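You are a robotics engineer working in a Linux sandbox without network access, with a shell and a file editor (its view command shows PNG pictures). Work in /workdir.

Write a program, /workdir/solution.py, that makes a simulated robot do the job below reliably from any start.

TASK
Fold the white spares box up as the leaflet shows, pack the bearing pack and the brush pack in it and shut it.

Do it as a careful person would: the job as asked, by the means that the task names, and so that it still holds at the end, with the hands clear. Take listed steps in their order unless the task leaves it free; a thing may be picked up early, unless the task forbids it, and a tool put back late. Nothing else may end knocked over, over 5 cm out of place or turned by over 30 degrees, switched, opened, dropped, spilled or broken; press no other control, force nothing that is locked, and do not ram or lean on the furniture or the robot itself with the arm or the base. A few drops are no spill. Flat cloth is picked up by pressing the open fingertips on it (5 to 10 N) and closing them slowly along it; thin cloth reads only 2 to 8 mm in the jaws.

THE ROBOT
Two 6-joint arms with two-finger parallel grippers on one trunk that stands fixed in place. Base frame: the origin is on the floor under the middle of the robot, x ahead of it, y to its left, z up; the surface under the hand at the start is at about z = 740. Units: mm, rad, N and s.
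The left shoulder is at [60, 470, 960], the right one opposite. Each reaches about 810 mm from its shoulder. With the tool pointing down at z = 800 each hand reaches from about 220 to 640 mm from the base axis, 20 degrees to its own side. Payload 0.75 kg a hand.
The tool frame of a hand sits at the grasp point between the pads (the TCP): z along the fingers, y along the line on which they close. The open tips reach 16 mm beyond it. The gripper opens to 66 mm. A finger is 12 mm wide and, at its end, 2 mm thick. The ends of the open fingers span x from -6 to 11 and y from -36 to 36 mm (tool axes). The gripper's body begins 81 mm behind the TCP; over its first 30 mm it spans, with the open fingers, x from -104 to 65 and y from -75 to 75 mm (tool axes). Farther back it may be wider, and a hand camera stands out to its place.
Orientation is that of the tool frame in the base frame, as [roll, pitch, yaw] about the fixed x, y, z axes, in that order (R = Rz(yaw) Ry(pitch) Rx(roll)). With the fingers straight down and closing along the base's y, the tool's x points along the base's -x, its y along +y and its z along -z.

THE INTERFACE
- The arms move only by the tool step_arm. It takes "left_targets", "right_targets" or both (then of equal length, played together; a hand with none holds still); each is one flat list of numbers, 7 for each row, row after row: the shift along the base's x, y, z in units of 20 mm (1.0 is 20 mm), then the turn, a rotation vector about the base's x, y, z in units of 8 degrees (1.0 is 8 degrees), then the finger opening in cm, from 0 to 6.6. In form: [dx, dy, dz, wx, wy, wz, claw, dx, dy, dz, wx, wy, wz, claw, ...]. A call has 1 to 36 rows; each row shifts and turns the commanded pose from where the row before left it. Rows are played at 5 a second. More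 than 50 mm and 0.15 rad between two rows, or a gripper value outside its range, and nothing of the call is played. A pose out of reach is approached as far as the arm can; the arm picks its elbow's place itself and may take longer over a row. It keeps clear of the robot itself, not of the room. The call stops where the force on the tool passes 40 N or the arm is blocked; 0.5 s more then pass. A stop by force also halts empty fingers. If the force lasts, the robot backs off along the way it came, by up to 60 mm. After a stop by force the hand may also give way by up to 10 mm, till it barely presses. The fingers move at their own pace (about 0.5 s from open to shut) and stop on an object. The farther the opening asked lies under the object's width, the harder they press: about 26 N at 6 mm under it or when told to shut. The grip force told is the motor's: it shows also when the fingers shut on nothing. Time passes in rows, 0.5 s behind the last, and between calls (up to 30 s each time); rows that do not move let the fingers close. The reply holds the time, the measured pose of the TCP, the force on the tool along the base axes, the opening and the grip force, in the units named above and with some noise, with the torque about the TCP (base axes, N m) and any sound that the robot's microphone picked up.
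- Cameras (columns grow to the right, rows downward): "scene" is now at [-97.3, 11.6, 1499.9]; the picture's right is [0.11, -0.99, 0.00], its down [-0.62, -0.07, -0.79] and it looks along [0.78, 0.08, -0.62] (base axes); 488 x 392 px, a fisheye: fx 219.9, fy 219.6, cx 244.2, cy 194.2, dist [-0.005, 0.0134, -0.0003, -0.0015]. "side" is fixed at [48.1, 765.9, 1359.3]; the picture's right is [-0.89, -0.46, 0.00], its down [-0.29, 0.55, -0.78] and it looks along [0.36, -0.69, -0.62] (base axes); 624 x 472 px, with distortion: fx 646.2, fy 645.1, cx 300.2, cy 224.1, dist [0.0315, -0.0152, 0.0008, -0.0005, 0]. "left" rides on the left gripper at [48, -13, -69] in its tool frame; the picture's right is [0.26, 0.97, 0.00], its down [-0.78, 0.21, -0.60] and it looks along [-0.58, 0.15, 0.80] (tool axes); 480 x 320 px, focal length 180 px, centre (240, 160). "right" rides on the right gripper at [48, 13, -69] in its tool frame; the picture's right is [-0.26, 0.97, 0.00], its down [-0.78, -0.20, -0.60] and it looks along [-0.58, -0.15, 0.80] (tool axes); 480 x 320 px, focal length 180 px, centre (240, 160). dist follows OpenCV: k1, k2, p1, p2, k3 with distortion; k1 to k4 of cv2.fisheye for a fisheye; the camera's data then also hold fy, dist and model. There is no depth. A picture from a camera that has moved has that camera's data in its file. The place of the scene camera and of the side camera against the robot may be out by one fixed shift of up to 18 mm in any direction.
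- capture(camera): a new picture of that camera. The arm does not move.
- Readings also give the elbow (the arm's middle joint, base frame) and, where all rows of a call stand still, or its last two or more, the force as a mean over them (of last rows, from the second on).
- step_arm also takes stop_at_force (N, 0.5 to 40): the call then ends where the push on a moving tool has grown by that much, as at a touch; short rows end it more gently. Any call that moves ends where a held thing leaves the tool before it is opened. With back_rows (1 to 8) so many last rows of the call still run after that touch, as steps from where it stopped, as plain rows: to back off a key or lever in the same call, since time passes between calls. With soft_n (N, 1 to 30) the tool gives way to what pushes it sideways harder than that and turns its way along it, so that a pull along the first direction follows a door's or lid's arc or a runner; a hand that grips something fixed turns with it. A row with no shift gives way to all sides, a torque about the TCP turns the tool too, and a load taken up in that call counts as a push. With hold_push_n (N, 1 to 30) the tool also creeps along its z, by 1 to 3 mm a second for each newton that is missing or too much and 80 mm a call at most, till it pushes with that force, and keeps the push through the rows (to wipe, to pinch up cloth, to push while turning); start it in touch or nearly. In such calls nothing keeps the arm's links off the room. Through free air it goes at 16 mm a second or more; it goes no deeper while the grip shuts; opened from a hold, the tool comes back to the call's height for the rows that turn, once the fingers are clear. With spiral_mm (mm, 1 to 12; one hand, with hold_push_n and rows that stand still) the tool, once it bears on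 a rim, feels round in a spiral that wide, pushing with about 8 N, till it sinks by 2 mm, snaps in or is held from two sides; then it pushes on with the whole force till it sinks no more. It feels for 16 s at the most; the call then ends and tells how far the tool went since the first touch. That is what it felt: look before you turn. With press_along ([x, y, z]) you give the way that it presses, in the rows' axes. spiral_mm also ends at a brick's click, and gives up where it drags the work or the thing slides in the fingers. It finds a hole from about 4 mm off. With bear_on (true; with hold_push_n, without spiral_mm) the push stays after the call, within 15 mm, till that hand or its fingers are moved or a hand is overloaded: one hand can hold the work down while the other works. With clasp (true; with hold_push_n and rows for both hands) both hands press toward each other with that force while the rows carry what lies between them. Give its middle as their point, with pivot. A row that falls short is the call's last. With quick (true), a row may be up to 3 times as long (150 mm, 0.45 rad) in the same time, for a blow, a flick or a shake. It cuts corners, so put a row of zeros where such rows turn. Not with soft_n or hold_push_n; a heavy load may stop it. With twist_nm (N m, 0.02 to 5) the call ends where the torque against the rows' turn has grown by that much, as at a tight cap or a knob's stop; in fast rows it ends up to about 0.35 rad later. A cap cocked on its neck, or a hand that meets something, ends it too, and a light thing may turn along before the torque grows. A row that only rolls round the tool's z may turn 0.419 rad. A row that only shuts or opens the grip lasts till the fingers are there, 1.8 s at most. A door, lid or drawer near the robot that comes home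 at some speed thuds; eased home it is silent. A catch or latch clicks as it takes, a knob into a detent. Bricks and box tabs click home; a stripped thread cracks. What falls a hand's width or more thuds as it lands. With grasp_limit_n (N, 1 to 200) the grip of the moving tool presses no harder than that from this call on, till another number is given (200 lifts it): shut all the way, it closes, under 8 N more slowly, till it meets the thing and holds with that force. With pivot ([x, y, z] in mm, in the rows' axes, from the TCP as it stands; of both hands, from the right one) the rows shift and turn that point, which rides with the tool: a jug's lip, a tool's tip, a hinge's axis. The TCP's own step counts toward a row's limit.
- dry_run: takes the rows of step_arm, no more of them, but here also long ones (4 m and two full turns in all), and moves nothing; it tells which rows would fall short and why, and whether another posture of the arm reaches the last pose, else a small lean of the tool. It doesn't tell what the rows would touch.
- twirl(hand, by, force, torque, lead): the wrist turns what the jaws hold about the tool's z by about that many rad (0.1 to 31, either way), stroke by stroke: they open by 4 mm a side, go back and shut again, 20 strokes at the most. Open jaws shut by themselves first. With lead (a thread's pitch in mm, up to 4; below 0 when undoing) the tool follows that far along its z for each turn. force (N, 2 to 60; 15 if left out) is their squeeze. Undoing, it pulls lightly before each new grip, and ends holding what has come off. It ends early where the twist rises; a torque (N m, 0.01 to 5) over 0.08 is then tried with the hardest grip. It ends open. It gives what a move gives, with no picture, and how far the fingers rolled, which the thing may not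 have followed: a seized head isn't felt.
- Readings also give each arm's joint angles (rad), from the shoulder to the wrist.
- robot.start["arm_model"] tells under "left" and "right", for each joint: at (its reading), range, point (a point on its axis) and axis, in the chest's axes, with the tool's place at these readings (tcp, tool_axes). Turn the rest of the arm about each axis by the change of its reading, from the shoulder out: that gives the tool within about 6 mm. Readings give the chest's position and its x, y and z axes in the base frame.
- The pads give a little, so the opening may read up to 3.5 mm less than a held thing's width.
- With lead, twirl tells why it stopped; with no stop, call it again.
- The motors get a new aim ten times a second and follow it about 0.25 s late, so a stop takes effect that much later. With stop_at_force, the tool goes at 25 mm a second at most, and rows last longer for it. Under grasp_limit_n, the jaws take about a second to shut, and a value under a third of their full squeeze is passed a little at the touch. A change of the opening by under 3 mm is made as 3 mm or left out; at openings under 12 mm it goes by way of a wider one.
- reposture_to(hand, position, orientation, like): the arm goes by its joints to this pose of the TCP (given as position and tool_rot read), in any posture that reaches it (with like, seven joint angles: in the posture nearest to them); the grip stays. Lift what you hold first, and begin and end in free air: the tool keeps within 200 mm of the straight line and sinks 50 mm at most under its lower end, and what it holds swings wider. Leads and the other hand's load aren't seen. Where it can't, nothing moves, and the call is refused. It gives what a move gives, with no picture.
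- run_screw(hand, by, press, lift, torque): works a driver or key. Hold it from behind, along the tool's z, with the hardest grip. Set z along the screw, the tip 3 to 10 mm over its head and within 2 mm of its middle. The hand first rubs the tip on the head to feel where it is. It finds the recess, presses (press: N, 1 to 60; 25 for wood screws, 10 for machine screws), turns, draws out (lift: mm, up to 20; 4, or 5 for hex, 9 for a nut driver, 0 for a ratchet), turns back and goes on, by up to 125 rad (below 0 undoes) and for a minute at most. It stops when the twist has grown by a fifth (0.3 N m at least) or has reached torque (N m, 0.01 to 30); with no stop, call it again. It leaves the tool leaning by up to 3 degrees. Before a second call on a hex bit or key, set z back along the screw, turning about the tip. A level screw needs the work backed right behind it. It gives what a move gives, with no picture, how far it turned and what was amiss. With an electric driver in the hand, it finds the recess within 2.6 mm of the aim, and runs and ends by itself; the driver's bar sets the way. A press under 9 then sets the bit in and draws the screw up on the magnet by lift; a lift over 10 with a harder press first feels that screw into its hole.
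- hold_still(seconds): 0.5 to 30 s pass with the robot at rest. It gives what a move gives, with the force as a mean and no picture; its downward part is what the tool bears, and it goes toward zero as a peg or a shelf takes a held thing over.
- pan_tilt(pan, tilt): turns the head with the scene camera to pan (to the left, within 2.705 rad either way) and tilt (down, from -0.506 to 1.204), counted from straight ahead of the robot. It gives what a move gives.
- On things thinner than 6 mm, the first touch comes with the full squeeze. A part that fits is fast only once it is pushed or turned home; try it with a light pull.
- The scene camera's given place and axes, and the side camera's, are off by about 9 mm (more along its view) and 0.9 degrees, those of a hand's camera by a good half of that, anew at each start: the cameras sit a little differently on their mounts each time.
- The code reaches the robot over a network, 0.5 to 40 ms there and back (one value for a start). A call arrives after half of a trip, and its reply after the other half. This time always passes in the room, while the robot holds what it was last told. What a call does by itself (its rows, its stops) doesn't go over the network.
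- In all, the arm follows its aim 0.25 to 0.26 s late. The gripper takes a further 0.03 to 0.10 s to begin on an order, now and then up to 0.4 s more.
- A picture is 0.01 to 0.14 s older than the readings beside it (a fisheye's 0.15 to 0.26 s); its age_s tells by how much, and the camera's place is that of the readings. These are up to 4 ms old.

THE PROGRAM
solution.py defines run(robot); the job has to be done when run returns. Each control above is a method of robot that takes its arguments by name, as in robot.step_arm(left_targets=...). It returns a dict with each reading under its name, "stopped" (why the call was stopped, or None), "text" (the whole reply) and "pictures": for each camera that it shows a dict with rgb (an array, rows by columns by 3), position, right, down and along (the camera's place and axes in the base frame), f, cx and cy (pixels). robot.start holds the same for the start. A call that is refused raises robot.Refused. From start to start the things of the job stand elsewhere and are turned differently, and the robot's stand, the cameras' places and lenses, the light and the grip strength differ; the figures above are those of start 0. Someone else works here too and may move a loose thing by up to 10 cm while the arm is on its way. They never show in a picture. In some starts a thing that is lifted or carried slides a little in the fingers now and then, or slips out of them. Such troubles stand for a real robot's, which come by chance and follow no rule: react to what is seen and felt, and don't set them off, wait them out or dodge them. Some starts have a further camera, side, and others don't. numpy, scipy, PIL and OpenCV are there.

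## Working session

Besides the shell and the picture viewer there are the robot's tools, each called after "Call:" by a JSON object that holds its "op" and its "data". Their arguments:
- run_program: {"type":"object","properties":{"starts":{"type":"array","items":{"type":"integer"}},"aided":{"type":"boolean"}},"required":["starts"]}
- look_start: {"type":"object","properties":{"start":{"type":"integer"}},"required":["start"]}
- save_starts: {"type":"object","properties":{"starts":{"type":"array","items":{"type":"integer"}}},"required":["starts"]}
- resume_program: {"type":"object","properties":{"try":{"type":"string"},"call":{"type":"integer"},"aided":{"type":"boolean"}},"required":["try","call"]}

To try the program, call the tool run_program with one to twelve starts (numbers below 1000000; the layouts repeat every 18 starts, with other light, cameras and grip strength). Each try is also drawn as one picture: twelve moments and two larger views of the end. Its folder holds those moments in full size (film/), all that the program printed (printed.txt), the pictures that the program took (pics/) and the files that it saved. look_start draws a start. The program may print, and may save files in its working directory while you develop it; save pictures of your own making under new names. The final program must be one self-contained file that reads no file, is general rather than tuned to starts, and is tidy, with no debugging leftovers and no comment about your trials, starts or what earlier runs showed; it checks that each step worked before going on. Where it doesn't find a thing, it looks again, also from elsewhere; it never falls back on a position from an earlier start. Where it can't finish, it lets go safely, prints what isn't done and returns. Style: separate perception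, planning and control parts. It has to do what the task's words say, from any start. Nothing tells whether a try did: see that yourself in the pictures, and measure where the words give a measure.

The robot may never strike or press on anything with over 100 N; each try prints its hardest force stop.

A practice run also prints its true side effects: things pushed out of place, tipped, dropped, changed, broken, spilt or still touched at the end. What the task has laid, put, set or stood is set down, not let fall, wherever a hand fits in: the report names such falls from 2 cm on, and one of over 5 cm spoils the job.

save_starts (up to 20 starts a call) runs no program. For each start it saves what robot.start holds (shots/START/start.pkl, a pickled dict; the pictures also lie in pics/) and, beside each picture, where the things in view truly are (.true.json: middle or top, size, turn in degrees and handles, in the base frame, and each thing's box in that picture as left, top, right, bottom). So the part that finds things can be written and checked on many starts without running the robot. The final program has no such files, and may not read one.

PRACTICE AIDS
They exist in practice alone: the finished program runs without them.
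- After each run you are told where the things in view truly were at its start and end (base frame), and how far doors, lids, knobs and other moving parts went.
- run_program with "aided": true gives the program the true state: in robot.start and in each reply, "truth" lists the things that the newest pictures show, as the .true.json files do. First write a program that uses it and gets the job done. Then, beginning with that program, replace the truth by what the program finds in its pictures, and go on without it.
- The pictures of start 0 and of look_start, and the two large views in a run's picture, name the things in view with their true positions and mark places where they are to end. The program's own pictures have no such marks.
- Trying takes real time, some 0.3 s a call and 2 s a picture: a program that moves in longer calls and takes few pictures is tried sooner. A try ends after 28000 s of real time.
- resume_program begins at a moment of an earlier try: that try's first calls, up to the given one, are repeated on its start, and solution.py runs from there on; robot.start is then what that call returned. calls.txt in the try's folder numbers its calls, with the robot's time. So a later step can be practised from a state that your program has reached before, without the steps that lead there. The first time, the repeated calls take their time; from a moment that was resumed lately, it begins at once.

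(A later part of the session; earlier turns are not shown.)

```bash
cd /workdir && cat dev/wrap.py dev/trace.py dev/lg.sh dev/build.py; cat dev/lib.py
```

```text
# ================= DEV WRAPPER =================
import pickle, time, traceback, glob, os
np.set_printoptions(suppress=True,precision=1,linewidth=220)
SHORT={'left side':'L','right side':'R','left front ear':'LF','right front ear':'RF','left back ear':'LB','right back ear':'RB','front wall':'F','wall top':'T','inner wall':'I','back wall':'B','lid':'D','left lid wing':'LW','right lid wing':'RW','lid flap':'K'}
class Stop(Exception): pass
class Proxy:
    def __init__(s,robot):
        s._r=robot; s.start=robot.start; s.Refused=robot.Refused; s.n=0; s.pics=[]; s.th={}; s.tag=''; s.f=open('log.txt','w'); s.last=robot.start; s.upd(robot.start); s.job=None; s.t0=time.time(); s.rec=[]
    def upd(s,r):
        for t in r.get('truth') or []: s.th[t['name'].replace('white spares box ','')]=dict(t,n=s.n)
    def log(s,*a): print(f"#{s.n} t{s.last.get('clock',0):.0f} r{time.time()-s.t0:.0f}",*a,file=s.f,flush=True)
    def angles(s): return ' '.join(f"{SHORT.get(n,n)}={t['now']:.0f}" for n,t in s.th.items() if 'now' in t and abs(t['now'])>0.5)
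    def truebox(s):
        th=s.th; P={'left side':(-81.5,0),'right side':(81.5,0),'front wall':(0,-81.5),'back wall':(0,81.5),'white spares box':(0,0)}
        ks=[k for k in P if k in th]
        if not ks: return None
        n=max(th[k]['n'] for k in ks); ks=[k for k in ks if th[k]['n']==n]
        if len(ks)<2:
            b=th['white spares box']; return flat_pose(b['centre'][0],b['centre'][1],np.radians(b['yaw']),740)
        A=np.array([P[k] for k in ks]); B=np.array([th[k].get('pivot',th[k]['centre'])[:2] for k in ks])
        a=A-A.mean(0); b=B-B.mean(0); yaw=np.arctan2((a[:,0]*b[:,1]-a[:,1]*b[:,0]).sum(),(a*b).sum())
        return flat_pose(*(B.mean(0)-turn(Z*yaw)[:2,:2]@A.mean(0)),yaw,740)
    def __getattr__(s,name):
        if name.startswith('__'): raise AttributeError(name)
        def call(**k):
            r=getattr(s._r,name)(**k); s.n+=1; s.upd(r)
            if name=='capture':
                j=s.job; c=k['camera']
                s.pics.append(dict(tag=s.tag,cam=c,n=s.n,pic=r['pictures'][c],truth=copy.deepcopy(s.th),box=copy.deepcopy(j.box),scene_pose=j.scene_pose,
                    arms={h:copy.deepcopy(j.hands[h]) for h in SIDES}))
            elif name!='dry_run':
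                s.last=r; s.rec.append((s.n,name,k,{a:b for a,b in r.items() if a not in('pictures','truth')}))
                extra=[l for l in r['text'].split('\n') if not l.startswith(('clock','left_','right_','chest','head','left joints','right joints','stops so far'))]
                if extra: s.log('   !!',*extra)
            return r
        return call
def pstr(P): return '-' if P is None else f"({P[0,3]:.1f},{P[1,3]:.1f},{P[2,3]:.1f},{np.degrees(yaw_of(P)):.1f})"
def plain(o):
    if isinstance(o,(Box,Arm,Table)): return {'__c':type(o).__name__,**{k:plain(v) for k,v in vars(o).items()}}
    if isinstance(o,dict): return {k:plain(v) for k,v in o.items()}
    if isinstance(o,list): return [plain(v) for v in o]
    return o
def unplain(o):
    if isinstance(o,dict):
        d={k:unplain(v) for k,v in o.items()}
        if '__c' in d:
            c=globals()[d.pop('__c')]; x=c.__new__(c); vars(x).update(d); return x
        return d
    if isinstance(o,list): return [unplain(v) for v in o]
    return o
class DevJob(Job):
    depth=0
    def __init__(s,robot):
        r=Proxy(robot); super().__init__(r); r.job=s; s.log=r.log
        move=s.hands.move
        def logged(free=True,options=None,**paths):
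            ok=move(free,options,**paths)
            Ti=inverse(s.box.pose) if s.box else np.eye(4); o=''
            for h in paths:
                a=s.hands[h]; tip=apply(Ti,tip_of(a.pose))
                o+=f" {h[0]} tip{tip} lag{tip-apply(Ti,tip_of(a.target))} F{(Ti[:3,:3]@a.force).round()} w{a.width:.1f}"
            s.log('    ','free' if free else 'TOUCH',o,'|',r.angles() if not free else '', '' if ok else 'STOPPED')
            return ok
        s.hands.move=logged
    def report(s,tag):
        r=s.robot; tb=r.truebox(); d=''
        if tb is not None and s.box is not None: d=str((step_between(tb,s.box.pose)*[1,1,1,57,57,57])[[0,1,2,5]])
        s.log('  >>',tag,pstr(s.box.pose) if s.box else '','err',d,' '.join(f"{SHORT[n]}={a:.0f}/{r.th.get(n,{}).get('now',np.nan):.0f}" for n,a in (s.box.angles.items() if s.box else ()) if n in SHORT and (abs(a)>0.5 or abs(r.th.get(n,{}).get('now',0))>2)))
    def save(s,name):
        s.hands.wait(0.5)
        d={k:v for k,v in vars(s).items() if k not in('robot','hands','planner','log')}
        pickle.dump(plain(dict(job=d,arms=s.hands.arms,clicks=s.hands.clicks,table=s.planner.table,n=s.robot.n,th=s.robot.th)),open(f"ck_{s.robot.n}.pkl",'wb')); s.log('CHECKPOINT',name,'call',s.robot.n)
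    def load(s,run,n):
        d=unplain(pickle.load(open(f'/workdir/runs/{run}/ck_{n}.pkl','rb')))
        vars(s).update(d['job']); s.hands.arms=d['arms']; s.hands.clicks=d['clicks']; s.planner.table=d['table']; s.robot.n=d['n']; s.robot.th=d['th']
    def finish(s):
        pickle.dump(plain(s.robot.pics),open('pics.pkl','wb')); pickle.dump(s.robot.rec,open('rec.pkl','wb'))
def traced(name,report=False,save=False):
    f=getattr(Job,name,None)
    if f is None: return
    def g(s,*a,**k):
        tag=name+' '+' '.join(str(x) for x in a if isinstance(x,(str,int,float)))
        s.robot.tag=tag
        if save:
            if STOP and tag.startswith(STOP): s.save(tag); raise Stop()
            s.save(tag)
        elif not report: s.log('--',tag)
        t=time.process_time()
        try: out=f(s,*a,**k)
        except Failure as e: s.log('  FAIL in',tag,':',e); raise
        if report: s.report(tag+(' cpu%.1f'%(time.process_time()-t))+(' -> '+pstr(out) if isinstance(out,np.ndarray) and out.shape==(4,4) else ''))
        return out
    setattr(DevJob,name,g)
for _n in TRACE_REPORT: traced(_n,report=True)
for _n in TRACE_SAVE: traced(_n,save=True)
for _n in TRACE_PLAIN: traced(_n)
_Fit=Fit.__init__
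def _fit(s,*a,**k):
    _Fit(s,*a,**k)
    if JOB: JOB[0].log('      fit',s.agreeing,s.opposing)
JOB=[]
Fit.__init__=_fit
_run=run
def run(robot):
    job=DevJob(robot); JOB[:]=[job]
    if RESUME: job.load(*RESUME)
    try:
        if 'experiment' in globals(): experiment(job)
        else: job.do_all(SKIP)
    except Stop: job.log('STOP')
    except Exception: job.log(traceback.format_exc()[-1500:]); print('EXC')
    job.report('end')
    job.finish()
TRACE_REPORT=['look','confirm','calibrate_arms','locate_pack','find_blank','sight_blank','is_packed']
TRACE_SAVE=['clear_packs','fold','fold_ear','fold_front','fold_back_wall','pack','shut']
TRACE_PLAIN=['lift','work','shift_box','let_go','carry_pack','hover_over_pack']
#!/bin/bash
# lg.sh run [from-call] [to-call] [v]
d=$(ls -d /workdir/runs/$1 | head -1)
awk -v a=${2:-0} -v b=${3:-99999} '{n=substr($1,2)+0; if (substr($1,1,1)!="#" || (n>=a && n<=b)) print}' $d/log.txt | sed -E 's/ r[0-9]+ +/ /; s/ +/ /g; s/\[ /[/g; s/\.\]/]/g; s/\. / /g' | if [ -z "$4" ]; then grep -v -e ' free ' -e ' TOUCH ' -e sight_blank -e '-- work' -e locate_pack; else cat; fi | cut -c1-230
#!/usr/bin/env python
# usage: build.py final | dev [stop=..] [resume=run:n] [skip=k] [exp=file]
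import sys,glob
src=''.join(open(f).read() for f in sorted(glob.glob('/workdir/src/*.py')))
if sys.argv[1]=='dev':
    o=dict(a.split('=',1) for a in sys.argv[2:])
    res=None
    if 'resume' in o: r,n=o['resume'].split(':'); res=(r,int(n))
    src+=f"\nSTOP={o.get('stop')!r}; RESUME={res!r}; SKIP={int(o.get('skip',0))}\n"+open('/workdir/dev/trace.py').read()+open('/workdir/dev/wrap.py').read()
    if 'exp' in o: src+=open(o['exp']).read()
open('/workdir/solution.py','w').write(src); compile(src,'s','exec')
import glob,pickle,time,sys
for _f in sorted(glob.glob('/workdir/src/*.py')):
    exec(compile(open(_f).read(),_f,'exec'))
np.set_printoptions(suppress=True,precision=1,linewidth=200)
SHORT={'left side':'L','right side':'R','left front ear':'LF','right front ear':'RF','left back ear':'LB','right back ear':'RB','front wall':'F','wall top':'T','inner wall':'I','back wall':'B','lid':'D','left lid wing':'LW','right lid wing':'RW','lid flap':'K'}
LONG={v:k for k,v in SHORT.items()}
def unplain(o):
    if isinstance(o,dict):
        d={k:unplain(v) for k,v in o.items()}
        if '__c' in d:
            c=globals()[d.pop('__c')]; x=c.__new__(c); vars(x).update(d); return x
        return d
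    if isinstance(o,list): return [unplain(v) for v in o]
    return o
def pics(run): return unplain(pickle.load(open(glob.glob(f'/workdir/runs/{run}*')[0]+'/pics.pkl','rb')))
def ck(run,n=None):
    fs=sorted(glob.glob(glob.glob(f'/workdir/runs/{run}*')[0]+f'/ck_{n or "*"}.pkl')); return unplain(pickle.load(open(fs[0],'rb')))
def pstr(P): return '-' if P is None else f"({P[0,3]:.1f},{P[1,3]:.1f},{P[2,3]:.1f},{np.degrees(yaw_of(P)):.1f})"
def mkview(p,scene_pose=None):
    c=p['cam']
    if c=='scene': return View(p['pic'],p['scene_pose'] if scene_pose is None else scene_pose)
    a=p['arms'][c]; return View(p['pic'],true_camera_pose(c,a.q,a.calibration))
def tile(ims,cols,path='/workdir/tmp/m.png'):
    h=max(i.shape[0] for i in ims); w=max(i.shape[1] for i in ims)
    ims=[np.pad(i,((0,h-i.shape[0]),(0,w-i.shape[1]),(0,0))) for i in ims]
    while len(ims)%cols: ims.append(ims[0]*0)
    cv2.imwrite(path,np.vstack([np.hstack(ims[i:i+cols]) for i in range(0,len(ims),cols)]))
def rundir(run): return glob.glob(f'/workdir/runs/{run}')[0]
def pics(run): return unplain(pickle.load(open(rundir(run)+'/pics.pkl','rb')))
def pic(run,n): return next(p for p in pics(run) if p['n']==n)
def jobview(p):
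    v=mkview(p); v.balance_on(p['box'])
    for side in SIDES:
        a=p['arms'][side]; b=hand_blocks(side,a.width); v.blank_out(apply(a.pose,block_points(b[5:] if side==p['cam'] else b)))
    return v
def trueangles(p): return {n:t['now'] for n,t in p['truth'].items() if 'now' in t}
def raw(p,sc=2,g=0.8):
    im=p['pic']['rgb'][...,::-1]; im=np.clip(255*(im/max(np.percentile(im,99.5),1))**g,0,255).astype(np.uint8)
    return cv2.resize(im,None,fx=sc,fy=sc,interpolation=cv2.INTER_CUBIC)
def drawedges(im,e,sc=2):
    for p,a,o,l in zip(e.pixels,e.agreeing,e.opposing,e.lined):
        if np.isfinite(p).all(): cv2.circle(im,tuple(np.int32((p+.5)*sc)),2,((255,255,0) if l else (0,255,0)) if a else (0,0,255) if o else (255,0,255),-1)
    return im
```

```bash
cd /workdir && grep -n "CHECKPOINT\|>>" runs/045_start7/printed.txt | cut -c1-220 | tail -40
```

```text
(no output)
```

```bash
cd /workdir && dev/lg.sh 045_start7 | grep -v " fit " | tail -50
```

```text
#207 t351 >> look cpu0.6 (407.0,-29.5,739.0,1.8) err [1.8 2.3 -1 0.4] I=21/20 L=85/85 LF=87/88 LB=-7/-7 R=83/84 RF=-4/-4 RB=-4/-4
#208 t353 CHECKPOINT fold_ear right front ear 89 call 208
#211 t358 >> confirm left cpu0.1 (407.0,-29.5,739.0,1.8) err [1.8 2.3 -1 0.4] I=21/20 L=85/85 LF=87/88 LB=-7/-7 R=83/84 RF=-4/-4 RB=-4/-4
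#217 t366 >> confirm right cpu0.1 (408.8,-31.4,739.0,1.4) err [2.8 2 -1 -0.1] I=21/20 L=85/85 LF=87/88 LB=-7/-7 R=83/84 RF=-4/-4 RB=-4/-4
#230 t406 >> look cpu0.7 (409.7,-31.6,739.0,1.4) err [3.5 2.6 -1 0 ] I=21/20 L=85/85 LF=87/88 LB=-7/-7 R=84/84 RF=88/89 RB=-4/-4
#231 t407 CHECKPOINT fold_ear left back ear 92 call 231
#234 t417 >> confirm right cpu0.1 (409.7,-31.6,739.0,1.4) err [3.5 2.6 -1 0 ] I=21/20 L=85/85 LF=87/88 LB=-7/-7 R=84/84 RF=88/89 RB=-4/-4
#240 t425 >> confirm left cpu0.1 (408.7,-31.3,739.0,1.3) err [1.5 1.5 -1 -0.1] I=21/20 L=85/85 LF=87/88 LB=-7/-7 R=84/84 RF=88/89 RB=-4/-4
#251 t453 >> look cpu0.6 (409.3,-30.7,739.0,1.4) err [1.3 2.1 -1 0 ] I=20/20 L=86/85 LF=88/88 LB=91/89 R=84/84 RF=89/89 RB=-4/-4
#252 t455 CHECKPOINT fold_ear right back ear 92 call 252
#253 t456 CHECKPOINT clear_packs call 253
#256 t459 -- shift_box 
#258 t463 >> confirm left cpu0.1 (407.8,-30.4,739.0,1.2) err [-0.2 2.4 -1 -0.2] I=20/20 L=86/85 LF=88/88 LB=91/89 R=84/84 RF=89/89 RB=-4/-4
#266 t476 >> look cpu0.2 (400.1,31.0,739.0,0.4) err [1.7 2.6 -1 0.1] I=21/20 L=85/86 LF=87/88 LB=92/89 R=84/84 RF=88/88 RB=-4/-4
#268 t478 >> confirm right cpu0.1 (400.1,31.0,739.0,0.4) err [1.7 2.6 -1 0.1] I=21/20 L=85/86 LF=87/88 LB=92/89 R=84/84 RF=88/88 RB=-4/-4
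#274 t485 >> confirm left cpu0.1 (398.4,33.2,739.0,-0.0) err [-0.2 4.6 -1 -0.4] I=21/20 L=85/85 LF=87/88 LB=92/89 R=84/84 RF=88/88 RB=-4/-4
#287 t524 >> look cpu0.7 (399.4,34.1,739.0,0.4) err [1 4.7 -1 0.1] I=21/20 L=86/85 LF=89/88 LB=89/89 R=84/85 RF=90/88 RB=90/92
#288 t526 CHECKPOINT fold_front call 288
#290 t531 >> confirm left cpu0.1 (397.9,32.0,739.0,0.7) err [-0.5 2.6 -1 0.3] I=21/20 L=86/85 LF=89/88 LB=89/89 R=84/85 RF=90/88 RB=90/92
#296 t538 >> confirm right cpu0.1 (399.9,31.8,739.0,0.4) err [3.7 2.4 -1 -0.2] I=21/20 L=86/90 LF=89/88 LB=89/89 R=84/85 RF=90/88 RB=90/91
#309 t572 FAIL in work : the right hand doesn't hold what it should
#309 t572 -- let_go 
#317 t592 >> look cpu0.9 (399.2,32.9,739.0,2.6) err [-0.1 0.8 -1 -0.2] F=57/45 I=24/69 L=86/84 LF=89/88 LB=90/89 R=84/85 RF=90/88 RB=91/91
#320 t600 >> confirm left cpu0.1 (398.7,35.1,739.0,3.0) err [-0.7 2.9 -1 0.3] F=57/45 I=24/69 L=86/84 LF=89/88 LB=90/89 R=84/85 RF=90/88 RB=91/91
#330 t621 FAIL in work : the right hand doesn't hold what it should
#330 t621 -- let_go 
#338 t640 >> look cpu0.5 (402.4,38.6,739.0,6.1) err [2.3 1.4 -1 0 ] F=64/42 I=23/69 L=85/86 LF=89/88 LB=90/89 R=85/85 RF=90/89 RB=90/91
#339 t642 CHECKPOINT clear_packs call 339
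#342 t645 -- shift_box 
#344 t649 >> confirm left cpu0.1 (401.2,40.1,739.0,5.8) err [1 2.9 -1 -0.2] F=64/42 I=23/69 L=85/86 LF=89/88 LB=90/89 R=85/85 RF=90/89 RB=90/91
#352 t661 >> look cpu0.2 (399.3,25.7,739.0,1.0) err [1.1 -0.3 -1 0.3] F=65/42 I=22/69 L=86/86 LF=87/88 LB=90/89 R=85/85 RF=90/89 RB=89/91
#355 t668 >> confirm left cpu0.1 (399.1,28.0,739.0,1.5) err [0.9 2 -1 0.7] F=65/42 I=22/69 L=86/86 LF=87/88 LB=90/89 R=85/85 RF=90/89 RB=89/91
#365 t689 FAIL in work : the right hand doesn't hold what it should
#365 t689 -- let_go 
#373 t704 >> look cpu0.5 (397.0,28.1,739.0,0.8) err [-0.4 1.5 -1 -0.3] F=61/24 I=23/90 L=88/85 LF=89/88 LB=89/89 R=83/84 RF=88/88 RB=92/91
#376 t711 >> confirm left cpu0.1 (397.7,29.2,739.0,1.3) err [0.3 2.6 -1 0.2] F=61/24 I=23/90 L=88/85 LF=89/88 LB=89/89 R=83/84 RF=88/88 RB=92/91
#386 t732 FAIL in work : the right hand doesn't hold what it should
#386 t732 -- let_go 
#394 t746 >> look cpu0.5 (396.4,30.4,739.0,0.7) err [-0.4 2 -1 -0.2] F=60/22 I=24/92 L=89/86 LF=89/88 LB=89/89 R=83/84 RF=88/87 RB=92/91
#397 t754 >> confirm left cpu0.1 (397.4,30.9,739.0,1.1) err [0.6 2.5 -1 0.2] F=60/22 I=24/92 L=89/86 LF=89/88 LB=89/89 R=83/84 RF=88/87 RB=92/91
#407 t774 FAIL in work : the right hand doesn't hold what it should
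#407 t774 -- let_go 
#420 t810 >> look cpu1.5 (396.1,29.5,739.0,0.5) err [-0.1 3.4 -1 -0.1] F=67/14 I=23/83 L=86/85 LF=88/88 LB=88/89 R=83/84 RF=90/89 RB=90/91
#423 t817 >> confirm left cpu0.1 (396.7,28.4,739.0,1.1) err [0.5 2.2 -1 0.4] F=67/14 I=23/83 L=86/85 LF=88/88 LB=88/89 R=83/84 RF=90/89 RB=90/91
#433 t838 FAIL in work : the right hand doesn't hold what it should
#433 t838 -- let_go 
#442 t860 >> look cpu0.6 (395.7,31.5,739.0,0.3) err [0.1 3.9 -1 -0.7] F=64/14 I=24/80 L=87/86 LF=88/88 LB=89/89 R=83/83 RF=90/88 RB=90/91
#442 t860 FAIL in fold_front : the front wall doesn't lock: the right hand doesn't hold what it should
#442 t860 -- let_go 
#444 t871 >> end (395.7,31.5,739.0,0.3) err [0 3.9 -1 -0.8] F=64/14 I=24/80 L=87/86 LF=88/88 LB=89/89 R=83/83 RF=90/88 RB=90/91
```

```bash
cd /workdir && dev/lg.sh 045_start0 | grep -v " fit " | tail -50
```

```text
#340 t637 !! heard: click, click
#352 t664 >> look cpu1.5 (412.0,31.0,741.5,-0.1) err [-4.2 -2.4 1.5 -0.3] F=88/90 T=89/87 I=92/92 L=90/90 LF=85/90 LB=90/90 R=89/89 RF=86/90 RB=91/91
#353 t666 CHECKPOINT fold lid flap 69 7 call 353
#353 t666 -- lift lid flap
#355 t669 >> confirm left cpu0.1 (411.5,30.2,741.5,-0.2) err [-4.9 -3.1 1.5 -0.6] F=88/90 T=89/87 I=92/92 L=90/90 LF=85/90 LB=90/90 R=89/89 RF=86/90 RB=91/91
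#367 t693 >> look cpu0.4 (411.3,27.9,741.5,-0.2) err [-5 -1 1.5 -0.3] F=86/90 T=85/87 I=91/92 K=24/24 L=88/90 LF=84/90 LB=90/90 R=89/89 RF=85/90 RB=91/91
#368 t694 CHECKPOINT clear_packs call 368
#371 t696 -- shift_box 
#373 t701 >> confirm right cpu0.1 (415.2,28.3,741.5,-0.1) err [-1 -0.5 1.5 -0.1] F=86/90 T=85/87 I=91/92 K=24/24 L=88/90 LF=84/90 LB=90/90 R=89/89 RF=85/90 RB=91/91
#380 t714 >> look cpu0.2 (394.4,-132.4,741.5,0.2) err [-5 -4.2 1.5 -0.1] F=89/90 T=85/87 I=91/92 K=24/24 L=90/90 LF=87/90 LB=91/90 R=90/89 RF=85/90 RB=89/91
#382 t720 >> confirm right cpu0.1 (394.4,-132.4,741.5,0.2) err [-5 -4.2 1.5 -0.1] F=89/90 T=85/87 I=91/92 K=24/24 L=90/90 LF=87/90 LB=91/90 R=90/89 RF=85/90 RB=89/91
#388 t726 >> confirm left cpu0.1 (395.6,-128.1,741.5,0.1) err [-3.8 -1.5 1.5 -0.2] F=89/90 T=85/87 I=91/92 K=24/24 L=90/90 LF=87/90 LB=91/90 R=90/89 RF=85/90 RB=89/91
#400 t758 >> look cpu0.7 (394.3,-129.4,741.5,0.2) err [-5.1 -2 1.5 -0.2] F=84/90 T=83/87 I=91/92 K=65/66 L=89/90 LF=87/90 LB=89/90 R=89/89 RF=84/90 RB=90/91
#401 t759 CHECKPOINT fold left lid wing 93 4 call 401
#401 t759 -- lift left lid wing
#403 t763 >> confirm left cpu0.1 (395.6,-129.1,741.5,0.1) err [-3.8 -1.7 1.5 -0.2] F=84/90 T=83/87 I=91/92 K=65/66 L=89/90 LF=87/90 LB=89/90 R=89/89 RF=84/90 RB=90/91
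#415 t784 >> look cpu0.4 (400.9,-128.9,741.5,0.5) err [-5 0.4 1.5 -0.2] F=84/90 T=80/87 I=90/92 K=65/66 L=88/90 LW=25/24 LF=86/90 LB=89/90 R=89/89 RF=84/90 RB=90/91
#418 t790 >> confirm right cpu0.1 (400.9,-128.9,741.5,0.5) err [-4.9 0.3 1.5 -0.2] F=84/90 T=80/87 I=90/92 K=65/66 L=88/90 LW=25/24 LF=86/90 LB=89/90 R=89/89 RF=84/90 RB=90/91
#424 t798 >> confirm left cpu0.1 (402.8,-130.0,741.5,0.2) err [-3.8 -1.6 1.5 -0.1] F=84/90 T=80/87 I=90/92 K=65/66 L=88/90 LW=25/24 LF=86/90 LB=89/90 R=89/89 RF=84/90 RB=90/91
#436 t830 >> look cpu0.6 (402.1,-129.7,741.5,0.3) err [-4.3 -1 1.5 -0.1] F=83/90 T=77/87 I=90/92 K=65/66 L=90/90 LW=94/94 LF=86/90 LB=89/90 R=89/89 RF=84/90 RB=90/91
#437 t832 CHECKPOINT fold right lid wing 93 4 call 437
#437 t832 -- lift right lid wing
#439 t835 FAIL in confirm left : the box isn't where it was
#439 t835 FAIL in work : the box isn't where it was
#439 t835 -- let_go 
#444 t844 >> look cpu0.4 (402.4,-130.2,741.5,0.4) err [-4 -1.6 1.5 0.1] F=82/90 T=75/87 I=89/92 K=64/66 L=89/90 LW=94/94 LF=86/90 LB=89/90 R=89/89 RW=2/0 RF=84/90 RB=91/91
#446 t848 FAIL in confirm left : the box isn't where it was
#446 t848 FAIL in work : the box isn't where it was
#446 t848 -- let_go 
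#451 t857 >> look cpu0.4 (402.8,-129.9,741.5,0.5) err [-3.6 -1.3 1.5 0.1] F=82/90 T=74/87 I=89/92 K=64/66 L=89/90 LW=94/94 LF=86/90 LB=88/90 R=89/89 RW=2/0 RF=84/90 RB=91/91
#453 t860 FAIL in confirm left : the box isn't where it was
#453 t860 FAIL in work : the box isn't where it was
#453 t860 -- let_go 
#458 t869 >> look cpu0.4 (402.4,-130.2,741.5,0.4) err [-4 -1.6 1.5 0 ] F=82/90 T=73/87 I=89/92 K=64/66 L=89/90 LW=94/94 LF=86/90 LB=88/90 R=88/89 RW=2/0 RF=84/90 RB=91/91
#460 t872 FAIL in confirm left : the box isn't where it was
#460 t872 FAIL in work : the box isn't where it was
#460 t872 -- let_go 
#465 t881 >> look cpu0.4 (402.6,-129.9,741.5,0.4) err [-3.8 -1.3 1.5 0.1] F=81/90 T=73/87 I=89/92 K=64/66 L=89/90 LW=94/94 LF=86/90 LB=89/90 R=89/89 RW=2/0 RF=84/90 RB=91/91
#467 t884 FAIL in confirm left : the box isn't where it was
#467 t884 FAIL in work : the box isn't where it was
#467 t884 -- let_go 
#472 t894 >> look cpu0.4 (402.8,-129.8,741.5,0.5) err [-3.6 -1.2 1.5 0.1] F=82/90 T=72/87 I=89/92 K=64/66 L=89/90 LW=94/94 LF=87/90 LB=89/90 R=89/89 RW=2/0 RF=84/90 RB=91/91
#474 t897 FAIL in confirm left : the box isn't where it was
#474 t897 FAIL in work : the box isn't where it was
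#474 t897 -- let_go 
#479 t906 >> look cpu0.4 (402.8,-129.4,741.5,0.5) err [-3.6 -0.8 1.5 0.1] F=83/90 T=72/87 I=89/92 K=64/66 L=89/90 LW=94/94 LF=87/90 LB=88/90 R=89/89 RW=2/0 RF=84/90 RB=91/91
#479 t906 FAIL in lift right lid wing : the right lid wing doesn't lift: the box isn't where it was
#479 t906 FAIL in fold right lid wing 93 4 : the right lid wing doesn't lift: the box isn't where it was
#479 t906 -- let_go 
#482 t912 >> end (402.8,-129.4,741.5,0.5) err [-3.6 -0.8 1.5 0.1] F=83/90 T=72/87 I=89/92 K=64/66 L=89/90 LW=94/94 LF=87/90 LB=88/90 R=89/89 RW=2/0 RF=84/90 RB=91/91
```

```bash
cd /workdir && dev/lg.sh 045_start7 288 310 v; echo; dev/lg.sh 045_start0 322 352 v
```

```text
#288 t526 CHECKPOINT fold_front call 288
#288 t526 -- work 
#289 t531 free l tip[-84.9 62.2 107.9] lag[0.6 -0.8 -1.7] F[4 -4 -2] w46.8 | 
#290 t531 fit 117 11
#290 t531 >> confirm left cpu0.1 (397.9,32.0,739.0,0.7) err [-0.5 2.6 -1 0.3] I=21/20 L=86/85 LF=89/88 LB=89/89 R=84/85 RF=90/88 RB=90/92
#291 t532 free l tip[-85.7 41.2 59.9] lag[-0.2 1.4 0.2] F[-3 4 2] w46.8 | 
#292 t533 free l tip[-84.7 25.2 27.3] lag[0.8 0.2 -0.7] F[-2 3 2] w46.8 | 
#293 t534 TOUCH l tip[-83 23.8 27.1] lag[-1.5 -1.2 -0.9] F[-3 3 1] w1.7 | LF=88 LB=89 I=20 L=90 T=1 RF=88 RB=91 R=85 
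#294 t535 TOUCH l tip[-82.4 23.8 26.7] lag[-0.9 -1.2 -1.3] F[-5 5 16] w1.7 | LF=88 LB=89 I=20 L=90 T=1 RF=88 RB=91 R=85 
#295 t538 free r tip[39.6 -191.6 113.4] lag[-2.4 -1.9 -2.4] F[-4 -3 0] w65.8 | 
#296 t538 fit 95 2
#296 t538 >> confirm right cpu0.1 (399.9,31.8,739.0,0.4) err [3.7 2.4 -1 -0.2] I=21/20 L=86/90 LF=89/88 LB=89/89 R=84/85 RF=90/88 RB=90/91
#297 t539 free r tip[40.4 -190.4 52.4] lag[-1.6 -0.7 -2.4] F[-1 -1 2] w65.8 | 
#298 t540 free r tip[44.6 -188.4 36.1] lag[2.6 1.3 1.3] F[-4 -2 2] w65.8 | 
#299 t541 free r tip[42.5 -176.8 31.3] lag[0.5 -0.1 0.5] F[-4 -2 2] w65.8 | 
#300 t545 TOUCH r tip[45.4 -60.1 65.2] lag[3.4 -3.7 0.7] F[-5 -9 1] w66.1 | LF=89 LB=89 I=21 L=90 T=1 F=77 RF=88 RB=91 R=85 
#302 t553 TOUCH r tip[42.2 -100.4 65.3] lag[0.2 1.9 0.9] F[5 5 -1] w65.8 | LF=88 LB=89 I=21 L=90 T=1 F=43 RF=88 RB=91 R=85 
#303 t556 free r tip[41.4 -145.1 136 ] lag[-0.6 2.2 1.5] F[5 4 -2] w65.8 | 
#304 t557 free r tip[41.6 -187.2 85.1] lag[-0.4 0.9 -1.4] F[-3 -1 0] w59.9 | 
#305 t564 TOUCH r tip[41.7 -71.5 50.1] lag[-0.3 -0 1 ] F[-6 -5 3] w57.1 | LF=88 LB=89 I=104 L=90 T=12 F=68 RF=89 RB=91 R=88 
#306 t566 TOUCH r tip[41.7 -68.2 48.1] lag[-0.3 8 14.3] F[-7 -1 17] w52.1 | LF=94 LB=89 I=118 L=91 T=1 F=72 RF=95 RB=91 R=91 
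#307 t568 TOUCH r tip[41.3 -64.9 47.2] lag[-0.7 10.9 17.1] F[-5 1 21] w45.9 | LF=101 LB=89 I=120 L=92 T=-1 F=79 RF=100 RB=91 R=92 
#308 t570 TOUCH r tip[41.1 -65.2 47.4] lag[-0.9 11.8 20.4] F[4 10 6] w42.3 | LF=101 LB=89 I=121 L=92 T=-3 F=81 RF=100 RB=91 R=92 
#309 t572 TOUCH r tip[41.2 -65.8 47.6] lag[-0.8 12.4 23.6] F[3 8 9] w42.6 | LF=100 LB=89 I=118 L=92 T=1 F=80 RF=100 RB=91 R=92 
#309 t572 FAIL in work : the right hand doesn't hold what it should
#309 t572 -- let_go 
#310 t578 TOUCH r tip[43.5 -70 45.2] lag[1.5 8.2 21.2] F[3 7 6] w58.5 | LF=95 LB=89 I=115 L=91 T=7 F=79 RF=94 RB=91 R=91 

#322 t598 TOUCH r tip[46.4 -59.5 65.3] lag[4.4 -3.1 0.8] F[-5 -7 1] w65.8 | L=90 LB=91 F=81 LF=89 R=82 RB=91 T=1 I=21 RF=89 
#324 t605 TOUCH r tip[41.1 -101.3 63.2] lag[-0.9 1 -1.3] F[6 4 -2] w65.5 | L=91 LB=91 F=44 LF=88 R=82 RB=91 T=1 I=21 RF=89 
#325 t608 free r tip[41.4 -146.2 133.6] lag[-0.6 1.1 -0.9] F[5 4 -2] w65.5 | 
#326 t609 free r tip[41.2 -188.3 86.8] lag[-0.8 -0.1 0.3] F[1 -0 2] w59.5 | 
#327 t616 TOUCH r tip[44.4 -71.7 49.9] lag[2.4 -0.2 0.9] F[-5 -5 4] w57.0 | L=91 LB=91 F=87 LF=90 R=82 RB=91 T=13 I=93 RF=89 
#328 t617 TOUCH r tip[43.2 -74.7 36.3] lag[1.2 1.6 2.6] F[-4 -1 13] w46.9 | L=90 LB=91 F=90 LF=90 R=84 RB=91 T=16 I=117 RF=90 
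#329 t620 TOUCH r tip[37.2 -72.7 23.6] lag[-4.8 3.2 -6.5] F[-3 -0 6] w38.1 | L=90 LB=90 F=90 LF=90 R=86 RB=91 T=30 I=118 RF=90 
#330 t621 TOUCH r tip[36.9 -75.2 22 ] lag[-5.1 1.8 -5 ] F[6 10 -2] w19.9 | L=90 LB=90 F=90 LF=90 R=86 RB=91 T=38 I=124 RF=90 
#331 t624 TOUCH r tip[38.4 -77.1 21.9] lag[-3.6 1.1 -2.1] F[-0 3 -3] w14.3 | L=90 LB=90 F=90 LF=90 R=87 RB=91 T=46 I=124 RF=90 
#332 t626 TOUCH l tip[-81.7 22.5 24.6] lag[1.1 -0.3 -3.4] F[-1 2 2] w30.1 | L=90 LB=90 F=90 LF=90 R=87 RB=91 T=53 I=122 RF=90 
#333 t627 free l tip[-81.8 24.5 109.2] lag[-0.3 -0.5 1.2] F[-1 1 -3] w30.1 | 
#334 t629 free l tip[-108.6 30.9 128.6] lag[1.4 0.9 -1.4] F[-1 4 1] w0.0 | 
#335 t630 free l tip[-78.4 -73.6 119.1] lag[-0.9 1.4 1.4] F[-3 8 -1] w0.0 | 
#336 t631 free l tip[-62.7 -74.5 79.5] lag[-0.2 0.5 -1.1] F[-3 9 0] w0.0 | 
#337 t632 free l tip[-57.1 -77.6 70.7] lag[0.9 -2.6 1.3] F[-2 7 1] w0.0 | 
#338 t634 TOUCH l tip[-55.9 -79.6 61.9] lag[-1.5 -4.6 1.5] F[-3 -1 16] w0.0 | L=90 B=-2 LB=90 F=90 LF=90 R=88 RB=91 T=60 I=119 RF=90 
#339 t636 TOUCH l tip[-55.6 -79.9 61.6] lag[-1.8 -4.9 2.5] F[-4 3 24] w0.0 | L=90 B=-2 LB=90 F=90 LF=90 R=88 RB=91 T=62 I=118 RF=90 
#340 t637 !! heard: click, click
#340 t637 TOUCH l tip[-55.4 -79.2 59.7] lag[-1.9 -4.2 1.6] F[-3 4 30] w0.0 | L=90 B=-1 LB=90 F=90 LF=90 R=89 RB=91 T=80 I=100 RF=90 
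#341 t639 TOUCH r tip[44.3 -81 25.7] lag[2.3 -2.8 1.7] F[2 2 -6] w8.8 | L=90 B=-1 LB=90 F=90 LF=90 R=89 RB=91 T=80 I=100 RF=90 
#342 t641 TOUCH r tip[45.4 -78.5 29.6] lag[3.4 -0.3 5.6] F[6 7 -1] w29.7 | L=90 LB=90 F=90 LF=90 R=89 RB=91 T=88 I=92 RF=90 
#343 t642 free l tip[-77 -75.1 118.3] lag[0.5 -0.1 0.7] F[1 -2 -2] w0.0 | 
#344 t644 free l tip[-110.2 28.9 129.5] lag[-0.2 -1.1 -0.5] F[2 -6 -1] w0.0 | 
#345 t647 free l tip[-105.8 364.9 242.6] lag[-1.1 -0.5 0.1] F[5 -2 1] w0.0 | 
#346 t649 free r tip[43.2 -79.7 114.9] lag[1.2 -1.5 0.9] F[-1 -1 -2] w29.7 | 
#347 t651 free r tip[-86.4 -110.5 200.2] lag[0.4 0.4 -0.7] F[4 5 -0] w65.8 | 
#348 t651 fit 150 5
#348 t651 fit 175 11
#349 t655 free r tip[-114.1 -429.3 242.4] lag[-1.5 1.7 -0 ] F[5 1 1] w65.8 | 
#351 t664 free l tip[-15.5 42.3 244.6] lag[0.9 0.8 -1.7] F[-5 5 -2] w66.1 | 
#352 t664 fit 291 20
#352 t664 fit 289 21
#352 t664 >> look cpu1.5 (412.0,31.0,741.5,-0.1) err [-4.2 -2.4 1.5 -0.3] F=88/90 T=89/87 I=92/92 L=90/90 LF=85/90 LB=90/90 R=89/89 RF=86/90 RB=91/91
```

```bash
cd /workdir && grep -n "def \|^class " old/harness.py | head -80; ls runs | tr '\n' ' '
```

```text
4:class Proxy:
6:    def __init__(s,robot,n=0):
8:    def upd(s,r):
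10:    def log(s,*a): print(f'#{s.n}',*a,file=s.f,flush=True)
11:    def state(s):
14:    def __getattr__(s,name):
15:        def call(**k):
26:    def dump(s):
29:class Exp:
30:    def __init__(s,robot,resume=None):
43:    def set(s,**k): s.ang.update({LONG[n]:v for n,v in k.items()})
44:    def ck(s,name):
47:    def view(s,cam): return View(s.r.capture(camera=cam)['pictures'][cam])
48:    def cap(s,*cams,tag=''):
54:    def W(s,tip,along,across,grip=None,push=None,off=0,**k):
57:    def go(s,tag='',free=True,quiet=False,opt=None,**paths):
70:    def rep(s,tag,hs):
77:    def finish(s): s.r.dump(); pickle.dump(s.data,open('data.pkl','wb'))
78:    def track(s):
82:    def truebox(s):
91:    def quickcal(s):
119:def experiment(resume=None):
120:    def deco(fn):
121:        def run(robot):
131:class Hinge:
133:    def __init__(s,e,name,shift=0,flip=1):
135:    def W(s,x,z,th,off,grip=None,side=0,push=None,**k):
140:def pinch_roll(e,h,H,top=42,z0=4.5,tag=''):
148:def arc(H,a0,a1,dip=17,z0=2.0,bias=3,th=0,side=0,step=8,grip=66):
156:def hold(e,h,p,along,across,force=16,grip=0,z0=5):
160:def lift(e,h,dz=100,grip=None):
162:def park(e,h):
164:def slide(e,h,x,y,yaw,at=(0,40),force=18):
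173:def side_up(e,name,top=134):
181:def carry(e,h,x,y,yaw,u=-81.5,v=40):
188:def ear(e,h,su,sv,lean=12,w=33):
190:    def P(x1,x2,y,z=35,**k): return e.W([su*(81.5-(x1+x2)/2),sv*(78.3-y),z],al,[1,0,0],x2-x1,**k)
196:def SH(e,name,v=55): sg=1 if name=='L' else -1; return Hinge(e,name,v*sg,sg),sg
197:def over(e,name,top=134,lean=15):
202:def insist(e,h,tag='insist',tol=1.5):
204:def over(e,name,top=134,lean=15,a0=20):
209:def movepack(e,name,x,y,yaw=0):
211:    def P(c,a,z,**k): a=np.radians(a); return Waypoint(tip_pose([c[0],c[1],740+z],[0,0,-1],np.array([-np.sin(a),np.cos(a),0])),**k)
216:def flapW(e,name,ang,pt,indir,flip,**k):
220:def ear(e,h,su,sv,top=150,flip=1,S=87,r=40):
232:def chain(F,T,I,r=40):
234:def pinch_roll(e,h,H,top=42,z0=4.5,tag='',wait=0):
243:def two(e,inner,outer,flip=1,u=0,**k):
247:def clamp(e,h,u=-81.5,v=45,lean=25,force=12,flip=1):
253:def unclamp(e,h):
255:def front_up(e):
261:def onwall(F,T,I,d):
263:def carry2(e,h,x,y,yaw,at=(0,-78.2),z=30,along=(0,0,-1),across=(0,1,0)):
270:def over2(e,h,H,name,top=165,th=0,side=0,a0=20,wait=8):
275:def putpack(e,name,v,half):
278:    def P(c,a,z,**k): a=np.radians(a); return Waypoint(tip_pose([c[0],c[1],740+z],[0,0,-1],np.array([-np.sin(a),np.cos(a),0])),**k)
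283:def lidpt(B,D,s=138):
285:def lidW(e,B,D,flip=1,s=138,gap=0,**k):
289:def lidW(e,B,D,flip=1,s=138,gap=0,**k):
293:def ear2(e,h,su,sv,a0,top=158,flip=1,S=89,r=40):
302:def over2(e,h,H,name,top=165,th=0,side=0,a0=20,wait=8):
307:def flappt(B,D,K,r,out=0):
002_start4 003_start0 004_start0 005_start7 006_start3 006_start8 007_start7 008_start7 009_start7 010_start7 011_start7 012_start7 013_start7 014_start7 015_start7 016_start7 017_start7 018_start7 019_start7 020_start7 021_start7 022_start7 023_start7 024_start7 025_start7 026_start7 027_start7 028_start7 029_start7 030_start7 031_start7 032_start7 033_start7 034_start7 035_start7 036_start7 037_start7 038_start7 039_start7 040_start7 041_start7 042_start7 043_start1 043_start12 043_start13 043_start6 044_start0 044_start12 044_start3 044_start7 045_start0 045_start12 045_start3 045_start7 
```

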